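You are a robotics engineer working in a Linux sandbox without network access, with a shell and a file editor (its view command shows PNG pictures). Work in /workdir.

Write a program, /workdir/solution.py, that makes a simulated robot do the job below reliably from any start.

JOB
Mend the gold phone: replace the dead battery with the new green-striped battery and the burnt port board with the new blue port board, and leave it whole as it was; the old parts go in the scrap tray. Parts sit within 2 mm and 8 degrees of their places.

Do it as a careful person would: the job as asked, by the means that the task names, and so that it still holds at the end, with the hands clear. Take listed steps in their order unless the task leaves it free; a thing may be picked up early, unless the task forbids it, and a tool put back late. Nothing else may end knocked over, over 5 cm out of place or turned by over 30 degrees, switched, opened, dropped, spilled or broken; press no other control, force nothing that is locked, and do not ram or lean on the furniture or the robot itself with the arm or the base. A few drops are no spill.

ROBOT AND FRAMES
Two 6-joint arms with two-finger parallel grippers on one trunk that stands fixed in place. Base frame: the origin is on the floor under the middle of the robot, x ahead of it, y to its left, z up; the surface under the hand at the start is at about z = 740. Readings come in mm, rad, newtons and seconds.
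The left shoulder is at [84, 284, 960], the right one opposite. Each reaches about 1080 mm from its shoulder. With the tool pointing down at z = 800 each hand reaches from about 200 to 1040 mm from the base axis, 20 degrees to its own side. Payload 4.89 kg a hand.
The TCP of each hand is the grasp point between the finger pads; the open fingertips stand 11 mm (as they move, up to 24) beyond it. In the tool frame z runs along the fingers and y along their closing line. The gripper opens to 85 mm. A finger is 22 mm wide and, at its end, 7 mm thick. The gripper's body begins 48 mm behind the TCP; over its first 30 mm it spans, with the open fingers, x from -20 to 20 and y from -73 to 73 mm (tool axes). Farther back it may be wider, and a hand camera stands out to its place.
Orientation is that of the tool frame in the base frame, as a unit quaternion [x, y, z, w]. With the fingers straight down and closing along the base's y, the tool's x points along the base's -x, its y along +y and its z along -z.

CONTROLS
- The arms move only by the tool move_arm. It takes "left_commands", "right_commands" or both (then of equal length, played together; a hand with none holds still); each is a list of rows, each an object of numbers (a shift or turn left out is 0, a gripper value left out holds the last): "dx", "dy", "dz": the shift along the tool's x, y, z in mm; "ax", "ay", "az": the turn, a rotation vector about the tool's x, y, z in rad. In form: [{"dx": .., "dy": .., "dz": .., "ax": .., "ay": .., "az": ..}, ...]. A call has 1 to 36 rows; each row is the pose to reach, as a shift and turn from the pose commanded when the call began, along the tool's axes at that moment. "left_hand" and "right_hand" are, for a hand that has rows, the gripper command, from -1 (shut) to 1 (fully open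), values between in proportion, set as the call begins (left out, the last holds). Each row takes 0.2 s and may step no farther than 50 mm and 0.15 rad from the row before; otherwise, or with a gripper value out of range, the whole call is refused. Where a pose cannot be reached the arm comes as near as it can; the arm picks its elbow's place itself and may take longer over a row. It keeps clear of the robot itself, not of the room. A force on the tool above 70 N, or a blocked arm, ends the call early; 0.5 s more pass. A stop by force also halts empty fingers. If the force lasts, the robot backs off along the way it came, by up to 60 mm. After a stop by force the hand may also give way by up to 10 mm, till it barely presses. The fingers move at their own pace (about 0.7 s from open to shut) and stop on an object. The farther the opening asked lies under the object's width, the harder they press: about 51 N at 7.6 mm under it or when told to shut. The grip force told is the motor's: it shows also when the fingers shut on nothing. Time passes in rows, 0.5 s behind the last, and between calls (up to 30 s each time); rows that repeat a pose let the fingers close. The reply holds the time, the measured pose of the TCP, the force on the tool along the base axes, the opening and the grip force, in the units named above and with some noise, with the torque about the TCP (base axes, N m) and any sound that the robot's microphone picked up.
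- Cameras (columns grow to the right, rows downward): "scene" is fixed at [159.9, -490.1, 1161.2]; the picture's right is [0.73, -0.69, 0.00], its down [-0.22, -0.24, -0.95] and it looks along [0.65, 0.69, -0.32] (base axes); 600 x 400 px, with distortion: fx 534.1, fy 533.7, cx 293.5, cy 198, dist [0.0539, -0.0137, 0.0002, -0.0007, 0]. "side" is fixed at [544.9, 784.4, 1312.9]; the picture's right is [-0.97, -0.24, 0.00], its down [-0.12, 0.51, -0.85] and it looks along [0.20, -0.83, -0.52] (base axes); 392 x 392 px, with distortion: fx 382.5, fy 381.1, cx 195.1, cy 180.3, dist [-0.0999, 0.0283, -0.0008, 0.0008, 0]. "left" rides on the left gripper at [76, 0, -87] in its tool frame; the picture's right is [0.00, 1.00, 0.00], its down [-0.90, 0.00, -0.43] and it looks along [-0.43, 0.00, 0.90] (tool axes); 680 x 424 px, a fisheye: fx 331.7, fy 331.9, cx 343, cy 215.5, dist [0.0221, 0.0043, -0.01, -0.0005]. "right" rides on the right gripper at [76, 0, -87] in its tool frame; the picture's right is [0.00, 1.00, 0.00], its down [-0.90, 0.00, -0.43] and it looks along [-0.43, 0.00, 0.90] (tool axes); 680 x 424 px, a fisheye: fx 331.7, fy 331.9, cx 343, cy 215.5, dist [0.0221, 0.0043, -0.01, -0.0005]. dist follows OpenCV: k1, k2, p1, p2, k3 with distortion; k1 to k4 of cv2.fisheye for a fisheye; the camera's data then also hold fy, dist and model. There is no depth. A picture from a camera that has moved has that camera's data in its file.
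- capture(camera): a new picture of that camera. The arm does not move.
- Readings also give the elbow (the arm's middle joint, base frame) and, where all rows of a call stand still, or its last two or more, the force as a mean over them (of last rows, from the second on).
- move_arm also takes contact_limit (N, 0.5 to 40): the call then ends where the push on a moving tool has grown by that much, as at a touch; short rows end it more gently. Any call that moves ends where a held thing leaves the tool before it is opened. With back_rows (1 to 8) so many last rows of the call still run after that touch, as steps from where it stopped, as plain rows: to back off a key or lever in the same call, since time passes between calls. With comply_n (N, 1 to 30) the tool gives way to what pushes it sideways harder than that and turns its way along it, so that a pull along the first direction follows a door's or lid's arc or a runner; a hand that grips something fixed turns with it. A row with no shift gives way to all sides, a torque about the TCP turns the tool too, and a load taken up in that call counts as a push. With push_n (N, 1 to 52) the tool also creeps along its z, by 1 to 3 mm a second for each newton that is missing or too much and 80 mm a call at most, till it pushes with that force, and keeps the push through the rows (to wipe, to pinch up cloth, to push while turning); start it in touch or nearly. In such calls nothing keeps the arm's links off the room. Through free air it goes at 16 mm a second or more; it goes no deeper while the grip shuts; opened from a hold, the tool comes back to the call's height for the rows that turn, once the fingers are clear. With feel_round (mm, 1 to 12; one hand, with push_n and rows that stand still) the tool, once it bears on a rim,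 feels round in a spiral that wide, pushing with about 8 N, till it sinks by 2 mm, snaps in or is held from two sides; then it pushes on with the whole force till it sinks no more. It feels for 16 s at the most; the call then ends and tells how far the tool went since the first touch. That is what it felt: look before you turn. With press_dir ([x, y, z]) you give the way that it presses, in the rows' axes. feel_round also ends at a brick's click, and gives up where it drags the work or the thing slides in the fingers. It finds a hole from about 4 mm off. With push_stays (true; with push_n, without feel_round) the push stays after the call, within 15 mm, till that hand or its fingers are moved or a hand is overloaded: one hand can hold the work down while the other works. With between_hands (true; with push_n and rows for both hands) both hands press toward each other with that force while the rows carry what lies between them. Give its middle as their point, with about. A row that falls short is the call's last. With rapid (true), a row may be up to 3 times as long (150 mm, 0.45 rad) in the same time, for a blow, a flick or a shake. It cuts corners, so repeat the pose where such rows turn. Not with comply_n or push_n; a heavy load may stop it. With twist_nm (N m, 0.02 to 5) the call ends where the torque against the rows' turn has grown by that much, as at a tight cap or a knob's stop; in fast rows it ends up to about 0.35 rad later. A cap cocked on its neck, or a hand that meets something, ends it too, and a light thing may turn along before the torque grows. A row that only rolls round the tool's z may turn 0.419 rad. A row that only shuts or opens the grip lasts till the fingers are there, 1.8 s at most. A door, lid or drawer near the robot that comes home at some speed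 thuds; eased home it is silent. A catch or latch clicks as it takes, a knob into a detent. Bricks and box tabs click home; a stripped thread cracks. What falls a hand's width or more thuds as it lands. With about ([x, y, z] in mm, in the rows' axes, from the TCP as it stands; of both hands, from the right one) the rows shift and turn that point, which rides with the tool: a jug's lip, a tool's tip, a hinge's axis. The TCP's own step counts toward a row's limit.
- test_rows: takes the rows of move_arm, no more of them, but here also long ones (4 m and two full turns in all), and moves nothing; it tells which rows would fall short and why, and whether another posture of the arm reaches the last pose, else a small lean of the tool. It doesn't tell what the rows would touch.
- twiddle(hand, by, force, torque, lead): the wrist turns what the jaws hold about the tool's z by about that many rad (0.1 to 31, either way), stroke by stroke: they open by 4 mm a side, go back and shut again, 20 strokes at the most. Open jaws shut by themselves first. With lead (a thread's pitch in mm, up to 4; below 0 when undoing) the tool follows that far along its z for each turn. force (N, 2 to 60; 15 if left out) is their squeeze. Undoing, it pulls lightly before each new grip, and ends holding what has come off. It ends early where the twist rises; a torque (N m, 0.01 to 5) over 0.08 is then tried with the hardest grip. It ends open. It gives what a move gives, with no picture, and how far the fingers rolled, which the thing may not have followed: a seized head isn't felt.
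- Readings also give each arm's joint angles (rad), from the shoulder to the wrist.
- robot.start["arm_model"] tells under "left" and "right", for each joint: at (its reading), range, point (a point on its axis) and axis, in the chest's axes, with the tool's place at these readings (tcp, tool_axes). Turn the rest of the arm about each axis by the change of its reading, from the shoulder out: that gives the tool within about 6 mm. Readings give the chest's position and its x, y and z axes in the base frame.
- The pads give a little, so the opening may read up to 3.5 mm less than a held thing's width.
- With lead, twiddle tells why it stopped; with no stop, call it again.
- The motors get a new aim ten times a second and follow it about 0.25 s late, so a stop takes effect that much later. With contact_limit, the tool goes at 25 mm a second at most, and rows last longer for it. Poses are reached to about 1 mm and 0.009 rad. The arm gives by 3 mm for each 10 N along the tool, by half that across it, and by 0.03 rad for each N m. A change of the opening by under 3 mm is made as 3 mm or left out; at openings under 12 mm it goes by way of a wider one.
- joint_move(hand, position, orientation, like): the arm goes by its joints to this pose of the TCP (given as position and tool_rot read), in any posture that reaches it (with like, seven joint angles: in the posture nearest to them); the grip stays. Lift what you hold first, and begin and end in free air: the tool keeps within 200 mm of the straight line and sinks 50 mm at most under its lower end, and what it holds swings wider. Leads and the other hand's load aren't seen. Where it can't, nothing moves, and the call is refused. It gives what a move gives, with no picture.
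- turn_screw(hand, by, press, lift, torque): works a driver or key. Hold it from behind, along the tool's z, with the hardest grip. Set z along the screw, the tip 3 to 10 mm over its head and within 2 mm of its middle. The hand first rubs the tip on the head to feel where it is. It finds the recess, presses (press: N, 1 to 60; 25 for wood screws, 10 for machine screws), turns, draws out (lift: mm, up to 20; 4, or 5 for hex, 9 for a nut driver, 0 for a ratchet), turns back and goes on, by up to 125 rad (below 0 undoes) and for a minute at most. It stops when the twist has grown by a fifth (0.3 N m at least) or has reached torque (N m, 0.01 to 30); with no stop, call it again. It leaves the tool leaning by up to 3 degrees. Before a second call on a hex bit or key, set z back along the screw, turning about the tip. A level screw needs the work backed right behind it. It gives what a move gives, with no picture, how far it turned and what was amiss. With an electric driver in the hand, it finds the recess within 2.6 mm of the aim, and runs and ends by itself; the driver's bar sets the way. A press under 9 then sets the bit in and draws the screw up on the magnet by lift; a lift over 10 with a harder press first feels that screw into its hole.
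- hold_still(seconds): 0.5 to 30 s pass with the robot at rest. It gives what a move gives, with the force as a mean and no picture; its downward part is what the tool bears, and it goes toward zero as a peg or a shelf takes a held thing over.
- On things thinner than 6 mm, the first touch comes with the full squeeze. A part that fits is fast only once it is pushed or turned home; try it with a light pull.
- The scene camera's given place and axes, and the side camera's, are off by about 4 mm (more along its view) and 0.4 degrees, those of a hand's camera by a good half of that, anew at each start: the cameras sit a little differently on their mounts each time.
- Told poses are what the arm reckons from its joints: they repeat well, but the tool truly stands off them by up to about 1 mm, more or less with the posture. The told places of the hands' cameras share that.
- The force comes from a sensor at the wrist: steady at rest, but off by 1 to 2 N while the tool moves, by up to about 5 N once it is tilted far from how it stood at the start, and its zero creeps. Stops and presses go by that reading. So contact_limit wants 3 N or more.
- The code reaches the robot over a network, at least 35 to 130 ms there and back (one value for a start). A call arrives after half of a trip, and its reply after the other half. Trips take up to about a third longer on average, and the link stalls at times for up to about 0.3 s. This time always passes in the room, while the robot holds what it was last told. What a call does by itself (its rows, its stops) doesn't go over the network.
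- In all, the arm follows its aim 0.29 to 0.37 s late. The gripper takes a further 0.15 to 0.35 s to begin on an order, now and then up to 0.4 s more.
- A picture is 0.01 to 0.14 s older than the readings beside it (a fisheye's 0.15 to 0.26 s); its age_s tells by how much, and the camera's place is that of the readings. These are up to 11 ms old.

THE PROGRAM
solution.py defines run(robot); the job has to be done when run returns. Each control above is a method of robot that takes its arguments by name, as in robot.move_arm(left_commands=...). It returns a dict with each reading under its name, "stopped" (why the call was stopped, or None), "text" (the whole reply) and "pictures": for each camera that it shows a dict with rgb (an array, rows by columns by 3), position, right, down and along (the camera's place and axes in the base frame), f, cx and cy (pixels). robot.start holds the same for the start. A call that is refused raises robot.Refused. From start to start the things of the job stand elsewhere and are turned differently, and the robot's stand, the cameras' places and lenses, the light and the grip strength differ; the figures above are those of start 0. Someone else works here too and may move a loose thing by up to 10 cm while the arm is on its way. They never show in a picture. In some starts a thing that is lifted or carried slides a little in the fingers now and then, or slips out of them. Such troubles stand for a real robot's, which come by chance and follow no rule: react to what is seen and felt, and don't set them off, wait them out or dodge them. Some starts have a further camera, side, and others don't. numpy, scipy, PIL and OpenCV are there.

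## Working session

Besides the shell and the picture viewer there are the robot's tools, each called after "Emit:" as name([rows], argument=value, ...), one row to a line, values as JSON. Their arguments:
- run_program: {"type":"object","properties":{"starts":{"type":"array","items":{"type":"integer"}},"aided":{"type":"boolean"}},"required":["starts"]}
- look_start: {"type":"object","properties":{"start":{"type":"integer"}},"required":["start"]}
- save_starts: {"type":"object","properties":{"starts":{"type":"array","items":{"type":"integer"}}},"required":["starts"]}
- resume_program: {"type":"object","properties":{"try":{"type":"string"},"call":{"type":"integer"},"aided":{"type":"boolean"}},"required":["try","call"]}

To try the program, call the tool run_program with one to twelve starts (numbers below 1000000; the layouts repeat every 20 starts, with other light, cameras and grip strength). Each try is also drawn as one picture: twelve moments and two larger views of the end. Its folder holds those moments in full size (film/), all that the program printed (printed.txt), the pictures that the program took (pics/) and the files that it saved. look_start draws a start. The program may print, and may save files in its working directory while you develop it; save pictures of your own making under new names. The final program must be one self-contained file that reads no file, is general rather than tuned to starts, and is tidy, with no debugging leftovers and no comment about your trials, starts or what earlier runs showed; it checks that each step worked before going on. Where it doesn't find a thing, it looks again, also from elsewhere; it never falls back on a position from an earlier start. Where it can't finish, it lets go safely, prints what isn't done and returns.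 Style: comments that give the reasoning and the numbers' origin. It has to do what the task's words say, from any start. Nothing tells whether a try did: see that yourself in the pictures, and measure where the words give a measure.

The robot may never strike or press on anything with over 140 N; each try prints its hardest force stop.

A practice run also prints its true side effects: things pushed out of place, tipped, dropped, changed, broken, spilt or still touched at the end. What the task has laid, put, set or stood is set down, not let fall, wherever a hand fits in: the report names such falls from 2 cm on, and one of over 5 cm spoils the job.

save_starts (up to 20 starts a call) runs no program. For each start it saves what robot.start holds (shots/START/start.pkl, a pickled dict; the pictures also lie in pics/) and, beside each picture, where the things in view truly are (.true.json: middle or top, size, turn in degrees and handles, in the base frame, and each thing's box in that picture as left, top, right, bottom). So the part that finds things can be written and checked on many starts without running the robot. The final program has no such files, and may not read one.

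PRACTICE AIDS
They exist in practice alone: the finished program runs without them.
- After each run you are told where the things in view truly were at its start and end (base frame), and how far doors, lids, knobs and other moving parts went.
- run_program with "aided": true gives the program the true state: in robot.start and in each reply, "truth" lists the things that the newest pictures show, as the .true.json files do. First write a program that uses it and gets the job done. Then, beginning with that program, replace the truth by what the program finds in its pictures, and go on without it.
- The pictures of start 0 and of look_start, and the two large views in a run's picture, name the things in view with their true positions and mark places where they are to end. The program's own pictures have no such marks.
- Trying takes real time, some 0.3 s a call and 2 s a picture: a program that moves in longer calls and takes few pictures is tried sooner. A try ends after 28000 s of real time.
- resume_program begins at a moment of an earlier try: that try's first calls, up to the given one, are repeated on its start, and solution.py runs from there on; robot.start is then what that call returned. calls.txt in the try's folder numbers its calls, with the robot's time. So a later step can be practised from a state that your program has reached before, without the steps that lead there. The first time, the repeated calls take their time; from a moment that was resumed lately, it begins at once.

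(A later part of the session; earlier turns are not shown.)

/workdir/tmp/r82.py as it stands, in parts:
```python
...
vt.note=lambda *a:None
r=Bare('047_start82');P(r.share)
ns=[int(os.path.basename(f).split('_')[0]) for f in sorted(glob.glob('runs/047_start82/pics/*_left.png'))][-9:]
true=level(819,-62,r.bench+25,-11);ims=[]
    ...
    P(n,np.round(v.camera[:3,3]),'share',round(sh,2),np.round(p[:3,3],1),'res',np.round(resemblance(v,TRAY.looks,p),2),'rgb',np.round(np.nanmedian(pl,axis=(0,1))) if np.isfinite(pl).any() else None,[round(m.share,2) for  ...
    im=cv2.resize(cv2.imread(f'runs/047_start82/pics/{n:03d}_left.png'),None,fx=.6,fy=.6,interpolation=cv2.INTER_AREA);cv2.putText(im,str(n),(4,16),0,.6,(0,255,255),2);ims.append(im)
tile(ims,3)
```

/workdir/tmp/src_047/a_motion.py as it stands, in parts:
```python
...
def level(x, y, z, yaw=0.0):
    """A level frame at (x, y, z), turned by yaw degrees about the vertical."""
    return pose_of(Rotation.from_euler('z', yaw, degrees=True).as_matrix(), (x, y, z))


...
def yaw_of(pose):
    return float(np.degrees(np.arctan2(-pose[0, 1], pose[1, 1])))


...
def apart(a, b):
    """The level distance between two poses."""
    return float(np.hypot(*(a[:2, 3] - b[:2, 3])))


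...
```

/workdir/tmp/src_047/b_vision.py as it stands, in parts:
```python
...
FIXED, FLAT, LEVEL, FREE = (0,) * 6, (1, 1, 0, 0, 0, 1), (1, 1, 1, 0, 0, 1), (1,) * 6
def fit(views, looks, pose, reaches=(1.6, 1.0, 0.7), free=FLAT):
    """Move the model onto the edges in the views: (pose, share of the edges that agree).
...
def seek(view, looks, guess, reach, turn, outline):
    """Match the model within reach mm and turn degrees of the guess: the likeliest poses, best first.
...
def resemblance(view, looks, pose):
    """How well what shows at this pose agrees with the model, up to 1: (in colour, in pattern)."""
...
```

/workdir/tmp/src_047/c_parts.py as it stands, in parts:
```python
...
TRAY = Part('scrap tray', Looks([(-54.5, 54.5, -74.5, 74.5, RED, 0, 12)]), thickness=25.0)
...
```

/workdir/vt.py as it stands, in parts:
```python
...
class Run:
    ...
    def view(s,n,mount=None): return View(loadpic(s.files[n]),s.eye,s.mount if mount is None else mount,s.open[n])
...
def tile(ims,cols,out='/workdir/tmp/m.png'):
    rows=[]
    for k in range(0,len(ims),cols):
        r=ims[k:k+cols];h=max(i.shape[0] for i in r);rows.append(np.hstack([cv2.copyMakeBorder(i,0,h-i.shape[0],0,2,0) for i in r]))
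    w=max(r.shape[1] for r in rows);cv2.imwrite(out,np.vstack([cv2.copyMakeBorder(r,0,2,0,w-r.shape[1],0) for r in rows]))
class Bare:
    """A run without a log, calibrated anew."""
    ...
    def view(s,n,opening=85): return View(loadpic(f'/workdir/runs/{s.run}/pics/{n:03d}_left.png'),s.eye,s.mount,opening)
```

```bash
cd /workdir && sed -n 1,260p src/d_job.py
```

```text
# ---------------------------------------------------------------- the job

# Where the camera looks down from when it searches: (x, y, the hand's yaw). Each covers about
# 300 mm around it; the yaws differ so that the fingers hide different things.
LOOKOUTS = ((700, 130, 0), (700, 30, 90), (540, 300, 0), (540, -20, 0), (760, 400, 90))
# Camera heights over the bench. CLOSE is as low as the fingers let it come, with 0.4 mm to a pixel;
# AROUND shows the 10 cm by which a thing may be moved; AFAR a good part of the mat, or the whole tray.
CLOSE, AROUND, AFAR = 165, 230, 340
# The views of the phone that calibrate the camera: (back, aside, the hand's yaw and pitch).
# Those from the flanks tell the camera's roll: 0.005 rad of it shift the phone by a pixel there.
FLANK = 80
SURVEY = ((0, 0, 90, -20), (0, 0, 0, -20), (10, -FLANK, 0, -20), (10, FLANK, 0, -20), (60, 0, 0, 0),
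          (0, 60, -90, 0), (0, 0, -90, -20))


class Repair:
    """The left arm does the work; only it reaches the phone, the spares and the tray alike."""

    def __init__(self, robot):
        self.robot = robot
        Arm(robot, 'right').move(pose_of(hand_axes(0), (500, -500, 1050)))    # out of the way
        self.arm = Arm(robot, 'left')
        self.eye = inverse(self.arm.pose) @ told_pose(robot.capture(camera='left')['pictures']['left'])
        self.mount = np.eye(4)
        self.bench = BENCH
        self.phone = None       # the frame of the closed shell
        self.places = {}        # where each thing was last seen, or let go
        self.seats = {}         # each built-in part's pose in the whole phone
        self.untouched = {*BUILT_IN}
        self.laid = {}          # where each part was laid on the mat
        self.spot = None        # bare mat that has room for the part in work
        self.part = None        # what the hand holds
        self.held = None        # its pose in the tool frame
        self.fumbles = 0        # grips tried in vain since the last that took
        self.retrying = False   # whether the step in work has had a mishap

    # ------------------------------------------------------------ moving

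    def move(self, *goals, **how):
        """Move; True if a touch ended it. Any other stop is a mishap."""
        stop = self.arm.move(*goals, **how)
        # The pads give by up to 3.5 mm; jaws that have shut farther are empty.
        if self.part and (self.arm.opening < self.part.width - 4 or 'left the tool' in (stop or '')):
            raise Mishap(f'the {self.part_with().name} slipped out of the fingers')
        if stop and stop != TOUCH:
            raise Mishap(f'the arm was stopped: {stop}')
        return bool(stop)

    def part_with(self):
        """Note that the held part has left the hand; it will lie flat under where it was."""
        part, self.part = self.part, None
        pose = self.arm.pose @ self.held
        self.places[part.whole] = level(*pose[:2, 3], part.lowest(pose) + part.thickness, yaw_of(pose))
        return part

    def within_reach(self, pose):
        excess, outward = self.arm.overreach(pose)
        return shifted(pose, *(-max(excess, 0.0) * outward))

    def cruising(self, pose):
        """The pose at a height from which the hand may go anywhere."""
        if not self.part:
            return at_height(pose, max(pose[2, 3], CRUISE))
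        # The phone is the highest thing around; the load's lowest corner passes 5 mm over it.
        return shifted(pose, dz=self.phone[2, 3] + 5 - self.part.lowest(pose @ self.held))

    def travel(self, goal, opening=None):
        """Up, across and down. Loads go no higher than they must, in case they slip."""
        here = self.arm.aim
        up, over = self.cruising(here), self.cruising(goal)
        # Over the work, the wrist's roll has its stop at a yaw of about 150 degrees: go round the other way.
        yaws = [wrap(yaw_of(pose) + 30) - 30 for pose in (up, over)]
        leans = [level(0, 0, 0, -yaw) @ pose for yaw, pose in zip(yaws, (up, over))]
        # Rows of 38 mm and 7 degrees leave room, within a row's limits, for the lean and the reach.
        rows = np.ceil(max(np.linalg.norm(over[:3, 3] - up[:3, 3]) / 38, abs(yaws[1] - yaws[0]) / 7))
        across = []
        for share in np.arange(1, rows) / max(rows, 1):
            axes = (level(0, 0, 0, np.interp(share, (0, 1), yaws)) @ between(*leans, share))[:3, :3]
            across.append(self.within_reach(pose_of(axes, between(up, over, share)[:3, 3])))
        # A corner is given twice, or the arm would cut it.
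        self.move(up, up, *across, over, over, goal, step=48, rest=2, opening=opening)

    def lift(self, by):
        self.move(shifted(self.arm.aim, dz=by), rest=1)

    def lower(self, goal, beyond):
        """Come down till something touches or the hand is `beyond` mm under the goal: its height over it.

        The first stages each take out most of the error that friction leaves in the arm's pose.
        """
        for above in (7.0, 5.0, 3.5):
            if self.arm.z > goal[2, 3] + above - 1:
                if self.move(shifted(goal, dz=above), step=4, heed=0.7, contact_limit=5):
                    self.lift(2)
                    break
        # 3 N is the lightest touch that the wrist tells; at 2.5 mm a second it overshoots by under 1 mm.
        self.move(shifted(goal, dz=-beyond), step=0.5, heed=0.0, contact_limit=3)
        note('   lower', np.round(self.arm.pose[:3, 3] - goal[:3, 3], 2), np.round(np.degrees(turn_of(self.arm.pose @ inverse(goal))), 2), self.arm.force)  # DEV
        return self.arm.z - goal[2, 3]

    def feel(self, part, pose):
        """Touch the middle of the part with shut fingertips, and stay there: its pose at that height."""
        goal = pose @ pose_of(hand_axes(part.turn), (0, 0, fingertips(0)))
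        if apart(self.arm.aim, goal) > 3 or self.arm.opening > 3:
            self.travel(at_height(goal, CRUISE), opening=0)
        return shifted(pose, dz=self.lower(goal, pose[2, 3] - self.bench + 4))

    # ------------------------------------------------------------ looking

    def look(self):
        picture = self.robot.capture(camera='left')['pictures']['left']
        log_picture(self)  # DEV
        return View(picture, self.eye, self.mount, self.arm.opening)

    def look_down(self, x, y, height, yaw, pitch=-20.0):
        """A picture from over (x, y). The camera looks 25 degrees ahead of the fingers, so they lean back."""
        # At a yaw of 90 that lean brings the wrist toward its shoulder, for things far to the right.
        for axes in (hand_axes(np.clip(wrap(yaw), -125, 100), pitch), hand_axes(90, pitch)):
            goal = pose_of(axes, (min(x, FARTHEST), y, BENCH + height) - axes @ self.eye[:3, 3])
            if self.arm.overreach(goal)[0] < 0:
                break
        self.travel(self.within_reach(goal), opening=WIDE)
        return self.look()

    def look_closely(self, part, guess, all_round):
        """The best match of the part at the guess, or None.

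        One view from above does for a part that lies level; its height and tilt take two more.
        """
        yaw = yaw_of(guess) + part.turn
        views = [self.look_down(*guess[:2, 3], AFAR if part is TRAY else CLOSE, yaw)]
        matches = level_matches(views[0], part.sides, [guess], reach=10, turn=20)
        if matches and (all_round or matches[0].share < matches[0].side.least_share):
            # The camera steps toward the fingers' side, so that they hide no more of the part.
            stand = level(*matches[0].pose[:3, 3], yaw_of(views[0].tool))
            views += [self.look_down(*apply(stand, (45, aside, 0))[:2], CLOSE, yaw) for aside in (-55, 55)]
            # Nothing that it can lie on is higher than the phone.
            grounds = self.bench + np.arange(0, IN_JIG + 5, 5)
            matches = [found for match in matches[:3]
                       for found in tilted_matches(views, match, grounds + match.side.thickness)]
            # A match that has the part sunk in the bench, by more than the 2 mm that sight errs, is to lose.
            deep = self.bench - 2
            matches.sort(key=lambda each: 0.1 * max(deep - each.side.corners(each.pose).mean(), 0) - each.score)
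            for m in matches[:3]: note('   tilted', round(m.score, 2), round(m.share, 2), part.sides.index(m.side), np.round(m.pose[:3, 3], 1), np.round(np.degrees(turn_of(m.pose)), 1), 'tilt', round(tilt_of(m.pose), 1))  # DEV
            if matches: note('POSE', part.name, '|', part.sides.index(matches[0].side), '|', matches[0].pose.tolist())  # DEV
        return next((match for match in matches if match.share >= match.side.least_share), None)

    def clues(self, part):
        """Where the part may be: where it was last, then where its like shows around there or from afar."""
        last = self.places.get(part)
        if last is not None:
            yield last
            # It may have been moved by 10 cm, or have fallen on the mat, on a rest or on the jig.
            # The second view, from 80 mm toward the fingers' side, shows what they hid in the first.
            stand = last @ level(0, 0, 0, part.turn)
            for x, y, _ in apply(stand, [(0, 0, 0), (80, 0, 0)]):
                view = self.look_down(x, y, AFAR if part is TRAY else AROUND, yaw_of(stand))
                for side in part.sides:
                    guesses = [at_height(last, self.bench + side.thickness + up) for up in (0, 12, 24)]
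                    for match in level_matches(view, [side], guesses, reach=120, turn=180)[:2]:
                        yield match.pose
        for x, y, yaw in LOOKOUTS:
            view = self.look_down(x, y, AFAR, yaw)
            middle = level(x, y, self.bench + part.thickness + 10, 0 if last is None else yaw_of(last))
            for match in level_matches(view, [part], [middle], reach=280, turn=180)[:3]:
                if match.pose[0, 3] < FARTHEST + 130:    # beyond that it is a picture on the leaflet
                    yield match.pose

    def find(self, part, all_round=False):
        """Which side of the part is up, and its pose."""
        note('find', part.name)  # DEV
        for guess in self.clues(part):
            match = self.look_closely(part, guess, all_round)
            if match:
                self.places[part] = levelled(match.pose)
                if match.side is not part: note('   SIDE', part.sides.index(match.side), np.round(match.pose[:3, 3], 1), round(yaw_of(match.pose)))  # DEV
                return match.side, match.pose
        raise Trouble(f'the {part.name} is nowhere to be seen')

    def survey(self, shell):
        """Find the phone, feel its height, calibrate the hand's camera on it, and find the other things."""
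        self.mount = np.eye(4)
        _, seen = self.find(shell)
        rough = self.feel(shell, seen)
        # What the phone's height by sight is off by, the camera's is: that gives the first guess.
        self.mount = shifted(self.mount, dz=seen[2, 3] - rough[2, 3])
        views, tools, matched = [], [], []
        for back, aside, yaw, pitch in SURVEY:
            view = self.look_down(*apply(rough, (-back, aside, 0))[:2], 160, yaw_of(rough) + yaw, pitch)
            views.append(view)
            tools.append(self.arm.pose)
            # From the flanks a finger hides one end of the shell, and a clamp would pass for the other.
            matches = level_matches(view, [shell], [rough], reach=12, turn=6) if abs(aside) < FLANK else []
            if matches and matches[0].share > 0.75:    # in a full view, about 0.9 of its edges agree
                matched.append((view, matches[0].pose))
        if len(matched) < 3:    # it takes three to fix the mount's shift and the phone's place
            raise Mishap('the phone could not be measured')
        self.eye, bias = hand_eye(tools, [view.told for view in views])
        self.arm.rebase(bias)
        note('eye', np.round(self.eye[:3, 3], 2), np.round(bias, 2))  # DEV
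        self.mount, self.phone, share = calibrate(views, matched, shell.looks, rough[2, 3])
        note('calshare', share)  # DEV
        # The arm's own error (up to 0.5 mm a view) spoils a quarter of the edges; a wrong mount, over half.
        if share < 0.6:
            raise Mishap('the views of the phone do not agree')
        self.bench = rough[2, 3] - IN_JIG
        note('STATE', self.mount.tolist(), self.phone.tolist(), self.eye.tolist())  # DEV
        self.seats = {part: self.phone @ part.seat for part in BUILT_IN}
        self.places = dict(self.seats)
        for thing in (NEW_BATTERY, NEW_BOARD, TRAY):
            self.find(thing)

    def free_spot(self, part, to_roll=False):
        """A place for the part on bare mat, between the robot and the jig, with room for the fingers.

        To be rolled it lies well clear of the jig, with the jaws' line toward the robot; from there
        the wrist can bring it home whichever way round it comes up.
        """
        # The strip looked at begins at the jig's foot and ends 210 mm nearer to the robot.
        area = at_height(self.phone @ level(-200, 150, 0), self.bench)
        cell, half = 3.0, (105, 240)
        view = self.look_down(*apply(area, (20, 0, 0))[:2], 300, yaw_of(area))
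        plan = np.nan_to_num(view.plan(area, *half, cell))
        # The mat is told by its hue, which the arm's shadow leaves alone; scratches are filtered out.
        hue = cv2.medianBlur(plan / (plan.sum(axis=2, keepdims=True) + 1), 3)
        bare = np.uint8(np.abs(hue - np.median(hue, axis=(0, 1))).sum(axis=2) < 0.08)
        turn = 90 - part.turn if to_roll else 0
        size = (part.looks.half[::-1] if turn == 90 else part.looks.half) * (1, 2 if to_roll else 1)
        footprint = np.ones(2 * np.int32((size + 15) / cell) + 1, np.uint8)    # 15 mm for an open finger
        room = cell * cv2.distanceTransform(cv2.erode(bare, footprint, borderValue=0), cv2.DIST_L2, 5)
        if not room.any():
            raise Trouble(f'there is no room on the mat for the {part.name}')
        # More room is better, up to 25 mm; among roomy spots the nearest wins.
        spots = apply(area, grid_of(*half, cell))
        way = np.linalg.norm(spots - apply(self.phone, (-220, 280, 0) if to_roll else (0, 0, 0)), axis=2)
        best = np.argmax(np.where(room > 0, np.minimum(room, 25) - 0.05 * way, -np.inf))
        return level(*spots.reshape(-1, 3)[best], yaw_of(area) + turn)

    # ------------------------------------------------------------ handling

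    def at_seat(self, part, pose):
        """Parts sit within 2 mm and 8 degrees of their places; heights are seen to a millimetre or two."""
        seat = self.phone @ part.seat
        return alike(pose, seat, 2.5, 8) and abs(pose[2, 3] - seat[2, 3]) < 2.5

    def measure(self, part):
        """Find the part: how to hold it, and its pose, good enough to grip it."""
        side, pose = self.find(part)
        seat, laid = self.phone @ part.seat, self.laid.pop(part, None)
        built_in = part in self.untouched and apart(pose, seat) < 2.5
        self.untouched.discard(part)
        if built_in:
            # Then it lies where the shell's pose says, and that is known better than one look tells.
            self.seats[part] = self.feel(part, seat)
            return part, self.seats[part]
        if laid is not None and apart(pose, laid) < 25:    # still on the bare mat that was chosen for it
            return side, at_height(levelled(pose), self.bench + side.thickness)
        side, pose = self.find(part, all_round=True)
```

```bash
cd /workdir && sed -n 60,330p src/b_vision.py; cat vt.py
```

```text
        """The plane z = 0 of the frame as a map: rows run along its x, columns along its y."""
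        return self.colours(apply(frame, grid_of(half_x, half_y, cell)))


def grid_of(half_x, half_y, cell):
    x, y = (cell * np.arange(-round(half / cell), round(half / cell) + 1) for half in (half_x, half_y))
    return np.stack([*np.meshgrid(x, y, indexing='ij'), np.zeros((len(x), len(y)))], -1)


Patch = namedtuple('Patch', 'x0 x1 y0 y1 colour z corner', defaults=(0.0, 0.0))


def border_of(patch):
    """Points on a patch's border, each with its outward normal."""
    x0, x1, y0, y1, _, z, corner = patch
    centres = np.array([(x1 - corner, y0 + corner, z), (x1 - corner, y1 - corner, z),
                        (x0 + corner, y1 - corner, z), (x0 + corner, y0 + corner, z)], float)
    margin = 0.0 if corner else 0.9    # blur rounds a sharp corner over about 2 pixels
    for side, (a, b) in enumerate(zip(centres, np.roll(centres, -1, axis=0))):
        length = np.linalg.norm(b - a)
        places = []
        if length > 2 * margin:
            count = int(np.clip(length / 1.2, 3, 30))
            places += [(a + (b - a) * way / length, 0) for way in np.linspace(margin, length - margin, count)]
        if corner:
            places += [(b, angle) for angle in (15, 45, 75)]
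        for centre, angle in places:
            normal = level(0, 0, 0, 90 * side + angle)[:3, 0]
            yield centre + corner * normal, normal


class Looks:
    """A thing seen from above, as coloured rectangles with rounded corners, later ones on top.

    `solids` have side walls and make the outline; `prints` lie flat on them and have sharp
    borders; `stains` (text, speckles) only tint the template.
    """

    def __init__(self, solids, prints=(), stains=()):
        solids, prints, stains = ([Patch(*patch) for patch in kind] for kind in (solids, prints, stains))
        self.patches = solids + prints + stains
        self.half = np.abs([patch[:4] for patch in solids]).reshape(-1, 2, 2).max(axis=(0, 2))
        self.radius = float(np.hypot(*self.half))
        self.marked = bool(prints or stains)
        self.plain = len({patch.colour for patch in self.patches}) == 1
        edges = [(*edge, patch in solids) for patch in solids + prints for edge in border_of(patch)]
        points, normals, solid = map(np.array, zip(*edges))
        inside, outside = self.paint(points - 0.2 * normals), self.paint(points + 0.2 * normals)
        # A border counts if its colour step, summed over the channels, stands well out of the grain.
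        shows = np.isnan(outside[:, 0]) | (np.abs(outside - inside).sum(axis=1) > 40)
        self.points, self.normals, self.solid = points[shows], normals[shows], solid[shows]
        self.step = (outside - inside)[shows]    # NaN on the outline: any ground may lie there

    def paint(self, points, ground=np.nan):
        colours = np.empty(points.shape, np.float32)
        colours[...] = ground
        x, y = points[..., 0], points[..., 1]
        for x0, x1, y0, y1, colour, _, corner in self.patches:
            beyond = np.hypot(x - np.clip(x, x0 + corner, x1 - corner),
                              y - np.clip(y, y0 + corner, y1 - corner))
            colours[beyond <= corner] = colour
        return colours


def find_edges(view, looks, pose, reach):
    """Seek the model's edges along their normals: (indices, offsets, weights, how many were sought)."""
    points, normals = apply(pose, looks.points), looks.normals @ pose[:3, :3].T
    sight = view.camera[:3, 3] - points
    # A wall that faces the camera shows as a second edge; up to a slope of 0.08 it is too thin to matter.
    use = np.flatnonzero(~looks.solid | ((sight * normals).sum(axis=1) < 0.08 * sight @ pose[:3, 2]))
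    points, normals = points[use], normals[use]
    tick = 0.1
    offsets = tick * np.arange(-round(reach / tick) - 10, round(reach / tick) + 11)
    lines = points[:, None] + offsets[None, :, None] * normals[:, None]
    along = np.cross(normals, pose[:3, 2])[:, None]
    profile = np.mean([view.colours(lines + side * along) for side in (-0.4, 0.0, 0.4)], axis=0)
    seen = np.isfinite(profile).all(axis=(1, 2))
    if not seen.any():
        return use[seen], np.zeros(0), np.zeros(0), len(use)
    # Hidden edges don't count against the model, as long as half of it is in view.
    sought, use, profile = max(seen.sum(), len(use) / 2), use[seen], profile[seen]
    # The slope is smoothed over 0.3 mm, about one pixel at the working distance.
    slope = np.gradient(cv2.GaussianBlur(profile, (19, 1), 0.3 / tick), tick, axis=1)[:, 10:-10]
    step = looks.step[use]
    known = ~np.isnan(step[:, 0])
    strength = np.linalg.norm(slope, axis=2)
    way = step[known] / np.linalg.norm(step[known], axis=1, keepdims=True)
    strength[known] = np.einsum('ijk,ik->ij', slope[known], way)
    offsets = offsets[10:-10]
    peaks = np.zeros_like(strength)
    middle = strength[:, 1:-1]
    peaks[:, 1:-1] = middle * ((middle > strength[:, :-2]) & (middle >= strength[:, 2:]))
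    best = np.argmax(peaks * np.exp(-0.5 * (offsets / reach) ** 2), axis=1)
    rows = np.arange(len(use))
    height = peaks[rows, best]
    # Grain alone makes slopes of about 10 grey levels a mm.
    found = height > 14
    rows, best, height = rows[found], best[found], height[found]
    left, right = strength[rows, best - 1], strength[rows, best + 1]
    fine = 0.5 * tick * (left - right) / (left + right - 2 * height)
    return use[found], offsets[best] + fine, np.minimum(height / 60, 1.0), sought


# The ways in which a fit may move a model: along its x, y and z, and about them.
FIXED, FLAT, LEVEL, FREE = (0,) * 6, (1, 1, 0, 0, 0, 1), (1, 1, 1, 0, 0, 1), (1,) * 6


def fit(views, looks, pose, reaches=(1.6, 1.0, 0.7), free=FLAT):
    """Move the model onto the edges in the views: (pose, share of the edges that agree).

    Each round seeks the edges within a shorter reach. They agree within 0.4 mm, about a pixel.
    """
    # The small diagonal keeps a direction that no edge shows where it was.
    damping = np.diag((0.05, 0.05, 0.002, 0.01, 0.01, 0.05))
    for reach in reaches:
        edges = [find_edges(view, looks, pose, reach) for view in views]
        index, offset, weight, sought = (np.hstack(each) for each in zip(*edges))
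        counts = [len(each[0]) for each in edges]
        cameras = np.repeat([view.camera[:3, 3] for view in views], counts, axis=0)
        point, normal = looks.points[index], looks.normals[index]
        # An edge that rises seems to shift away from the camera.
        sight = point - apply(inverse(pose), cameras)
        pull = normal - np.outer((sight * normal).sum(axis=1) / sight[:, 2], (0, 0, 1))
        lever = free * np.hstack([pull, np.cross(point, pull) / looks.radius])
        change = np.zeros(6)
        for _ in range(8):
            miss = offset - lever @ change
            trust = weight / (1 + (miss / (0.25 * reach)) ** 2) ** 2
            change = np.linalg.solve(lever.T * trust @ lever + damping, lever.T * trust @ offset)
        pose = pose @ pose_of(Rotation.from_rotvec(change[3:] / looks.radius).as_matrix(), change[:3])
    return pose, np.sum(np.abs(offset - lever @ change) < 0.4) / max(sought.sum(), 1)


def likeness(plan, templates):
    """The best normalised correlation with any of the templates (zero mean, one size) at each place."""
    rows, columns = templates[0].shape[:2]
    mean, square = (box(plan, -1, (columns, rows), anchor=(0, 0))[:1 - rows, :1 - columns]
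                    for box in (cv2.boxFilter, cv2.sqrBoxFilter))
    spread = rows * columns * np.maximum(square - mean ** 2, 0.0).sum(axis=2)
    scores = []
    for template in templates:
        energy = np.sum(template ** 2)
        # Light and shade explain a contrast of 0.5 to 1.5 times the model's; beyond that the score falls.
        gain = np.clip(np.sqrt(spread / energy), 0.5, 1.5)
        scores.append(2 * cv2.matchTemplate(plan, template, cv2.TM_CCORR) / (gain * energy + spread / gain))
    return np.max(scores, axis=0)


def seek(view, looks, guess, reach, turn, outline):
    """Match the model within reach mm and turn degrees of the guess: the likeliest poses, best first.

    Without its outline, only its markings are matched; those tell it on cluttered ground.
    """
    pixel = (view.camera[2, 3] - guess[2, 3]) / view.picture['f']
    # Cells are no finer than pixels, and no finer than it takes: 40 across the thing or 200 across the reach.
    cell = max(pixel, min(looks.radius / 20, reach / 100))
    margin = 2.0 + 2 * cell if outline else -1.5
    half = reach + looks.radius + margin
    plan = view.plan(guess, half, half, cell)
    seen = np.isfinite(plan).all(axis=2)
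    if not seen.any():
        return []
    plan[~seen] = usual = np.median(plan[seen], axis=0)
    plan = cv2.GaussianBlur(plan, (0, 0), 0.7)
    middle = (len(plan) - 1) / 2
    # The thing may lie on the mat, which fills most of any view, or on something grey or dark.
    grid = grid_of(*(looks.half + margin), cell)
    grounds = (usual, GREY, BLACK) if outline else (looks.patches[0].colour,)
    templates = [cv2.GaussianBlur(looks.paint(grid, ground), (0, 0), 0.9) for ground in grounds]
    templates = [template - template.mean(axis=(0, 1)) for template in templates]
    # From one angle to the next, the thing's ends move by 3 cells.
    steps = int(np.ceil(np.radians(turn) * looks.radius / (3 * cell)))
    hits = []
    for yaw in np.linspace(-turn, turn, 2 * steps + 1):
        turned = cv2.warpAffine(plan, cv2.getRotationMatrix2D((middle, middle), yaw, 1.0), seen.shape,
                                flags=cv2.INTER_LINEAR | cv2.WARP_INVERSE_MAP)
        score = likeness(turned, templates)
        x, y = (cell * (np.arange(count) - (count - 1) / 2) for count in score.shape)
        score[np.hypot(x[:, None], y) > reach] = -1.0
        for _ in range(3):
            row, column = np.unravel_index(np.argmax(score), score.shape)
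            hits.append((score[row, column], guess @ level(0, 0, 0, yaw) @ level(x[row], y[column], 0)))
            cv2.circle(score, (int(column), int(row)), int(looks.radius / cell), -1.0, cv2.FILLED)
    # The bar is low, since each of these is put to a harder test afterwards.
    best = []
    for score, pose in sorted(hits, key=lambda hit: -hit[0]):
        if score < 0.15 or len(best) == 12:
            break
        if not any(alike(pose, other, looks.half.min(), 30) for other in best):
            best.append(pose)
    return best


def resemblance(view, looks, pose):
    """How well what shows at this pose agrees with the model, up to 1: (in colour, in pattern)."""
    cell = max(0.4, looks.radius / 60)
    grid = grid_of(*looks.half, cell)
    plan, model = view.colours(apply(pose, grid)), looks.paint(grid)
    inside = cv2.erode(np.uint8(np.isfinite(model[..., 0])), np.ones((5, 5), np.uint8), borderValue=0) > 0
    use = inside & np.isfinite(plan[..., 0])
    if use.sum() <= 0.4 * inside.sum():
        return 0.0, 0.0
    plan, model = plan[use], cv2.GaussianBlur(np.nan_to_num(model), (0, 0), 0.7)[use]
    # The model is dimmed or brightened as a whole; a plain one is known by its hue, however it is
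    # shaded. 15 % of error in a pixel is still a fair match.
    gain = plan.sum(axis=1, keepdims=True) / model.sum(axis=1, keepdims=True)
    gain = np.clip(gain if looks.plain else np.median(gain), 0.45, 1.5)
    error = np.linalg.norm(plan - gain * model, axis=1) / np.linalg.norm(plan + gain * model + 20, axis=1)
    # The pattern is what is left when light that changes evenly across the thing is taken out.
    x, y, _ = grid[use].T
    light = np.column_stack([np.ones_like(x), x, y, x * x, y * y])
    seen, meant = (each - light @ np.linalg.lstsq(light, each, rcond=None)[0] for each in (plan, model))
    pattern = np.sum(seen * meant) / (np.linalg.norm(seen) * np.linalg.norm(meant) + 1e-9)
    return np.mean(np.exp(-(error / 0.15) ** 2)), pattern


Match = namedtuple('Match', 'score share side pose')


def confirm(views, side, rough, free):
    """Fit the model from a rough pose: a list of the one match if colours, pattern and ends bear it out."""
    looks = side.looks
    pose, share = fit(views, looks, rough, (3.0, 1.6, 1.0, 0.7), free)
    colour, pattern = resemblance(views[0], looks, pose)
    if share > .45 and pattern > .2 and len(views) == 1: note('   cand', round(share, 2), round(colour, 2), round(pattern, 2), np.round(pose[:3, 3], 1), round(yaw_of(pose), 1), side.whole.sides.index(side))  # DEV
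    # A clear view of the right thing gives about 0.9 in each; these bars leave room for a far or tilted one.
    if share < 0.2 or colour < 0.4 or (pattern < 0.3 and not looks.plain):
        return []
    if looks.plain:
        pattern = -0.3    # a plain back fits the face's outline too, so it has to lose where markings show
    # Slid by a quarter of its length, a part keeps under 3/4 of its edges; a rib or a rim keeps them all.
    slide = np.eye(3)[np.argmax(looks.half)] * looks.half.max() / 2
    slid = max(fit(views, looks, pose @ level(*way), (0.7,), FIXED)[1] for way in (slide, -slide))
    if slid > 0.85 * share:
        return []
    # Where the views leave the tilt open, the lesser is to win.
    return [Match(share + colour + pattern - 0.003 * tilt_of(pose), share, side, pose)]


def level_matches(view, sides, guesses, reach, turn):
    """Where any of these sides of a part shows near the guesses, lying about level; the best first."""
    matches = []
    for side, guess in product(sides, guesses):
        guess = at_height(guess, max(guess[2, 3], BENCH + side.thickness))    # on an edge it stands higher
        roughs = [guess, *seek(view, side.looks, guess, reach, turn, outline=True)]
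        if side.looks.marked:
            roughs += seek(view, side.looks, guess, reach, turn, outline=False)[:4]
        matches += [match for rough in roughs for match in confirm([view], side, rough, LEVEL)]
    # Of two ways round that look alike, the one nearer the guess is to win.
    matches.sort(key=lambda match: 0.15 * abs(yaw_of(inverse(guesses[0]) @ match.pose)) / 180 - match.score)
    distinct = []
    for match in matches:
        if not any(other.side is match.side and alike(other.pose, match.pose, 5, 20) for other in distinct):
            distinct.append(match)
    return distinct


def tilted_matches(views, match, heights):
    """The match, found in the first view, at whatever height and tilt all the views agree."""
    camera = views[0].camera[:3, 3]
    ray = match.pose[:3, 3] - camera
    # A fit makes up for about 0.2 rad of tilt, so it is begun at steps of twice that.
    tilts = [Rotation.from_rotvec((x, y, 0)).as_matrix() for x, y in product((0, -0.4, 0.4), repeat=2)]
    roughs = [pose_of(match.pose[:3, :3] @ tilt, camera + ray * (z - camera[2]) / ray[2])
              for z, tilt in product(heights, tilts)]
    fits = [fit(views, match.side.looks, rough, (3.0, 1.6), FREE) for rough in roughs]
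    fits.sort(key=lambda each: -each[1])
    return [found for pose, _ in fits[:5] for found in confirm(views, match.side, pose, FREE)]


def edge_pixels(view, looks, pose):
import sys;sys.path.insert(0,'/workdir')
import json,os,glob,re,ast
for f in ('a_motion','dev','b_vision','c_parts'): exec(open(f'/workdir/src/{f}.py').read())
PARTS={p.name:p for p in list(globals().values()) if isinstance(p,Part)}
def loadpic(png):
    d=json.load(open(png[:-4]+'.json')); d={k:(np.array(v) if isinstance(v,list) else v) for k,v in d.items()}
    d['rgb']=cv2.imread(png)[:,:,::-1].copy(); return d
class Run:
    def __init__(s,name):
        s.name=name;f=f'/workdir/runs/{name}/log.txt';s.lines=open(f if os.path.exists(f) else f.replace('log.txt','printed.txt')).read().splitlines()
        fs=sorted(glob.glob(f'/workdir/runs/{name}/pics/*_left.png'),key=lambda f:int(os.path.basename(f).split('_')[0]))
        s.files=[f for f in fs if '/000_' not in f]   # index 0 is the eye capture
        s.open={int(l.split()[1]):float(l.split()[2]) for l in s.lines if l.startswith('PIC')}
        fs=fs[:len(fs)-sum(l.startswith('TRUTH') for l in s.lines)];s.files=([None]+fs)[-len(s.open)-1:]
        st=[l for l in s.lines if l.startswith('STATE')]
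        if st: s.mount,s.phone,s.eye=(np.array(a) for a in ast.literal_eval(st[-1][6:].replace(']] [[',']],[[')))
    def view(s,n,mount=None): return View(loadpic(s.files[n]),s.eye,s.mount if mount is None else mount,s.open[n])
    def fits(s):
        n=0
        for l in s.lines:
            if l.startswith('PIC'): n=int(l.split()[1])
            if l.startswith('   FIT'):
                a=[x.strip() for x in l.split('|')];yield n,a[0][4:],PARTS[a[1]],level(*ast.literal_eval(a[3][3:])),a[2]
def show(view,frame,hx,hy,cell,looks=None,pose=None,grid=True,reach=.7,gamma=1):
    im=np.clip(np.nan_to_num(view.plan(frame,hx,hy,cell)),0,255);im=(255*(im/255)**gamma).astype(np.uint8)[::-1,::-1,::-1].copy()
    H,W=im.shape[:2]
    def px(x,y): return (int(round((W-1)/2-y/cell)),int(round((H-1)/2-x/cell)))
    if grid:
        for g in range(-int(hx//5)*5,int(hx)+1,5):
            u,v=px(g,hy);cv2.line(im,(0,v),(6,v),(0,255,255),1);cv2.putText(im,str(g),(8,v+4),0,.35,(0,255,255),1)
        for g in range(-int(hy//5)*5,int(hy)+1,5):
            u,v=px(hx,g);cv2.line(im,(u,0),(u,6),(0,255,255),1)
            if g%10==0: cv2.putText(im,str(g),(u-8,18),0,.35,(0,255,255),1)
    if looks is not None:
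        idx,off,w,n=find_edges(view,looks,pose,reach);o=dict(zip(idx,off))
        P=apply(pose,looks.points);C=view.camera[:3,3]
        P=apply(inverse(frame),P);C=apply(inverse(frame),C);P=C+(P-C)*(C[2]/(C[2]-P[:,2]))[:,None]
        for i,p in enumerate(P):
            cv2.circle(im,px(p[0],p[1]),1,(255,0,255) if i not in o else (0,255,0) if abs(o[i])<.4 else (0,0,255),-1)
    return im
def tile(ims,cols,out='/workdir/tmp/m.png'):
    rows=[]
    for k in range(0,len(ims),cols):
        r=ims[k:k+cols];h=max(i.shape[0] for i in r);rows.append(np.hstack([cv2.copyMakeBorder(i,0,h-i.shape[0],0,2,0) for i in r]))
    w=max(r.shape[1] for r in rows);cv2.imwrite(out,np.vstack([cv2.copyMakeBorder(r,0,2,0,w-r.shape[1],0) for r in rows]))
class Bare:
    """A run without a log, calibrated anew."""
    def __init__(s,run,height=771.6):
        s.run=run;s.eye=Run('043_start48').eye
        fs=sorted(glob.glob(f'/workdir/runs/{run}/pics/*_left.png'),key=lambda f:int(os.path.basename(f).split('_')[0]))[:30]
        ps=[json.load(open(f[:-4]+'.json'))['position'] for f in fs]
        i=next(i for i in range(3,len(ps)-6) if all(abs(p[2]-900)<3 for p in ps[i:i+7]))
        seen=level_matches(View(loadpic(fs[i-1]),s.eye,np.eye(4),85),[SHELL],[level(*ps[i+1][:2],770,0)],10,20)[0].pose
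        vs=[View(loadpic(f),s.eye,level(0,0,seen[2,3]-height),85) for f in fs[i:i+7]]
        ms={k:level_matches(vs[k],[SHELL],[at_height(seen,height)],12,6) for k in (0,1,4,5,6)}
        s.mount,s.phone,s.share=calibrate(vs,[(vs[k],m[0].pose) for k,m in ms.items() if m and m[0].share>.75],SHELL.looks,height)
        s.bench=height-IN_JIG
    def view(s,n,opening=85): return View(loadpic(f'/workdir/runs/{s.run}/pics/{n:03d}_left.png'),s.eye,s.mount,opening)
```

```bash
cd /workdir && cat > tmp/r82b.py <<'E'
import vt
from vt import *
import builtins
P=builtins.print
vt.note=lambda *a:None
r=Bare('047_start82');P(r.share,r.bench)
ns=[int(os.path.basename(f).split('_')[0]) for f in sorted(glob.glob('runs/047_start82/pics/*_left.png'))][-12:]
P(ns)
true=level(819,-62,r.bench+25,-11);ims=[]
for n in ns:
    v=r.view(n)
    P('==',n,np.round(v.camera[:3,3]))
    for z in (25,35):
        mid=level(*v.camera[:2,3],r.bench+z,0)
        rs=seek(v,TRAY.looks,mid,280,180,True)
        near=[p for p in rs if apart(p,true)<80]
        for p in near[:2]:
            q,sh=fit([v],TRAY.looks,p,(3,1.6,1,.7),LEVEL)
            slide=np.eye(3)[1]*TRAY.looks.half.max()/2
            slid=max(fit([v],TRAY.looks,q@level(*w),(.7,),FIXED)[1] for w in (slide,-slide))
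            P('  z',z,'rank',[i for i,x in enumerate(rs) if x is p],np.round(p[:3,3]),round(yaw_of(p)),'->',np.round(q[:3,3]),round(yaw_of(q)),'share',round(sh,2),'slid',round(slid,2),np.round(resemblance(v,TRAY.looks,q),2))
    im=cv2.resize(cv2.imread(f'runs/047_start82/pics/{n:03d}_left.png'),None,fx=.6,fy=.6,interpolation=cv2.INTER_AREA);cv2.putText(im,str(n),(4,16),0,.6,(0,255,255),2);ims.append(im)
tile(ims,3)
E
PYTHONPATH=.:$PYTHONPATH python tmp/r82b.py; grep -n "TRAY" src/*.py
```

```text
0.9382022471910112 740.3000000000001
[44, 47, 50, 53, 56, 59, 61, 63, 66, 69, 71, 74]
== 44 [ 606. -106.  904.]
  z 25 rank [0] [790. -92. 765.] 93 -> [790. -92. 765.] 93 share 0.0 slid 0.0 [ 0.64 -0.04]
  z 25 rank [1] [790. -92. 765.] -87 -> [790. -92. 765.] -87 share 0.0 slid 0.0 [ 0.64 -0.04]
  z 35 rank [0] [782. -95. 775.] 93 -> [782. -95. 775.] 93 share 0.0 slid 0.0 [ 0.61 -0.04]
  z 35 rank [1] [782. -95. 775.] -87 -> [782. -95. 775.] -87 share 0.0 slid 0.0 [ 0.61 -0.04]
== 47 [ 701.  132. 1079.]
  z 25 rank [10] [789. -78. 765.] -5 -> [789. -78. 765.] -5 share 0.0 slid 0.0 [ 0.4  -0.01]
  z 25 rank [11] [789. -78. 765.] 175 -> [789. -78. 765.] 175 share 0.0 slid 0.0 [ 0.4  -0.01]
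  z 35 rank [10] [786. -72. 775.] -5 -> [786. -72. 775.] -5 share 0.0 slid 0.0 [ 0.38 -0.01]
  z 35 rank [11] [786. -72. 775.] 175 -> [786. -72. 775.] 175 share 0.0 slid 0.0 [ 0.38 -0.01]
== 50 [ 699.   31. 1079.]
  z 25 rank [0] [816. -59. 765.] 170 -> [820. -61. 762.] 169 share 0.86 slid 0.39 [ 0.84 -0.01]
  z 25 rank [1] [816. -59. 765.] -10 -> [820. -61. 762.] -11 share 0.86 slid 0.39 [ 0.84 -0.01]
  z 35 rank [0] [814. -56. 775.] 170 -> [815. -55. 772.] 169 share 0.52 slid 0.49 [ 0.83 -0.04]
  z 35 rank [1] [814. -56. 775.] -10 -> [815. -55. 772.] -11 share 0.52 slid 0.49 [ 0.83 -0.04]
== 53 [ 540.  302. 1078.]
== 56 [ 541.  -18. 1079.]
  z 25 rank [0] [782. -56. 765.] -10 -> [784. -55. 765.] -11 share 0.36 slid 0.0 [ 0.57 -0.05]
  z 25 rank [1] [782. -56. 765.] 170 -> [784. -55. 765.] 169 share 0.36 slid 0.0 [ 0.57 -0.05]
  z 35 rank [2] [773. -55. 775.] -10 -> [776. -53. 770.] -11 share 0.36 slid 0.02 [ 0.53 -0.04]
  z 35 rank [3] [773. -55. 775.] 170 -> [776. -53. 770.] 169 share 0.36 slid 0.02 [ 0.53 -0.04]
== 59 [ 775.  -52. 1079.]
  z 25 rank [0] [819. -60. 765.] 170 -> [820. -60. 761.] 168 share 0.86 slid 0.3 [ 0.77 -0.  ]
  z 25 rank [1] [819. -60. 765.] -10 -> [820. -60. 761.] -12 share 0.86 slid 0.3 [ 0.77 -0.  ]
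  z 35 rank [0] [816. -60. 775.] -10 -> [817. -61. 767.] -11 share 0.95 slid 0.32 [ 0.78 -0.04]
  z 35 rank [1] [816. -60. 775.] 170 -> [817. -61. 767.] 169 share 0.95 slid 0.32 [ 0.78 -0.04]
== 61 [798.  -9. 904.]
  z 25 rank [0] [831. -41. 765.] -93 -> [831. -40. 764.] -92 share 0.31 slid 0.06 [ 0.59 -0.02]
  z 25 rank [1] [831. -41. 765.] 87 -> [831. -40. 764.] 88 share 0.31 slid 0.06 [ 0.59 -0.02]
  z 35 rank [0] [825. -35. 775.] 87 -> [824. -37. 773.] 88 share 0.32 slid 0.09 [ 0.54 -0.03]
  z 35 rank [1] [825. -35. 775.] -93 -> [824. -37. 773.] -92 share 0.32 slid 0.09 [ 0.54 -0.03]
== 63 [730.  -9. 903.]
  z 25 rank [0] [820. -39. 765.] 175 -> [820. -39. 766.] 171 share 0.14 slid 0.13 [ 0.79 -0.03]
  z 25 rank [1] [820. -39. 765.] -5 -> [820. -39. 766.] -9 share 0.14 slid 0.13 [ 0.79 -0.03]
  z 35 rank [0] [813. -40. 775.] 82 -> [814. -42. 775.] 81 share 0.14 slid 0.07 [ 0.64 -0.06]
  z 35 rank [1] [813. -40. 775.] -98 -> [814. -42. 775.] -99 share 0.14 slid 0.07 [ 0.64 -0.06]
== 66 [ 774.  -52. 1079.]
  z 25 rank [0] [818. -60. 765.] 170 -> [820. -60. 761.] 169 share 0.87 slid 0.33 [0.78 0.  ]
  z 25 rank [1] [818. -60. 765.] -10 -> [820. -60. 761.] -11 share 0.87 slid 0.33 [0.78 0.  ]
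  z 35 rank [0] [818. -60. 775.] 170 -> [817. -61. 767.] 169 share 0.89 slid 0.29 [ 0.78 -0.02]
  z 35 rank [1] [818. -60. 775.] -10 -> [817. -61. 767.] -11 share 0.89 slid 0.29 [ 0.78 -0.02]
== 69 [798.   0. 904.]
  z 25 rank [0] [819. -31. 765.] 98 -> [820. -31. 766.] 98 share 0.08 slid 0.05 [ 0.56 -0.03]
  z 25 rank [1] [819. -31. 765.] -82 -> [820. -31. 766.] -82 share 0.08 slid 0.05 [ 0.56 -0.03]
  z 35 rank [0] [824. -32. 775.] -87 -> [825. -33. 776.] -86 share 0.1 slid 0.09 [ 0.52 -0.03]
  z 35 rank [1] [824. -32. 775.] 93 -> [825. -33. 776.] 94 share 0.1 slid 0.09 [ 0.52 -0.03]
== 71 [722. -19. 904.]
  z 25 rank [0] [821. -43. 765.] -93 -> [820. -42. 765.] -92 share 0.42 slid 0.05 [ 0.7  -0.01]
  z 25 rank [1] [821. -43. 765.] 87 -> [820. -42. 765.] 88 share 0.42 slid 0.05 [ 0.7  -0.01]
  z 35 rank [0] [810. -39. 775.] 87 -> [809. -40. 774.] 88 share 0.47 slid 0.08 [ 0.65 -0.02]
  z 35 rank [1] [810. -39. 775.] -93 -> [809. -40. 774.] -92 share 0.47 slid 0.08 [ 0.65 -0.02]
== 74 [ 759.  400. 1079.]
src/c_parts.py:128:TRAY = Part('scrap tray', Looks([(-54.5, 54.5, -74.5, 74.5, RED, 0, 12)]), thickness=25.0)
src/d_job.py:133:        views = [self.look_down(*guess[:2, 3], AFAR if part is TRAY else CLOSE, yaw)]
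src/d_job.py:159:                view = self.look_down(x, y, AFAR if part is TRAY else AROUND, yaw_of(stand))
src/d_job.py:212:        for thing in (NEW_BATTERY, NEW_BOARD, TRAY):
src/d_job.py:368:        _, tray = self.find(TRAY)
src/d_job.py:376:        return bool(np.all(np.abs(inside[:2, 3]) < TRAY.looks.half - 10))
src/d_job.py:464:        _, tray = self.find(TRAY)
```

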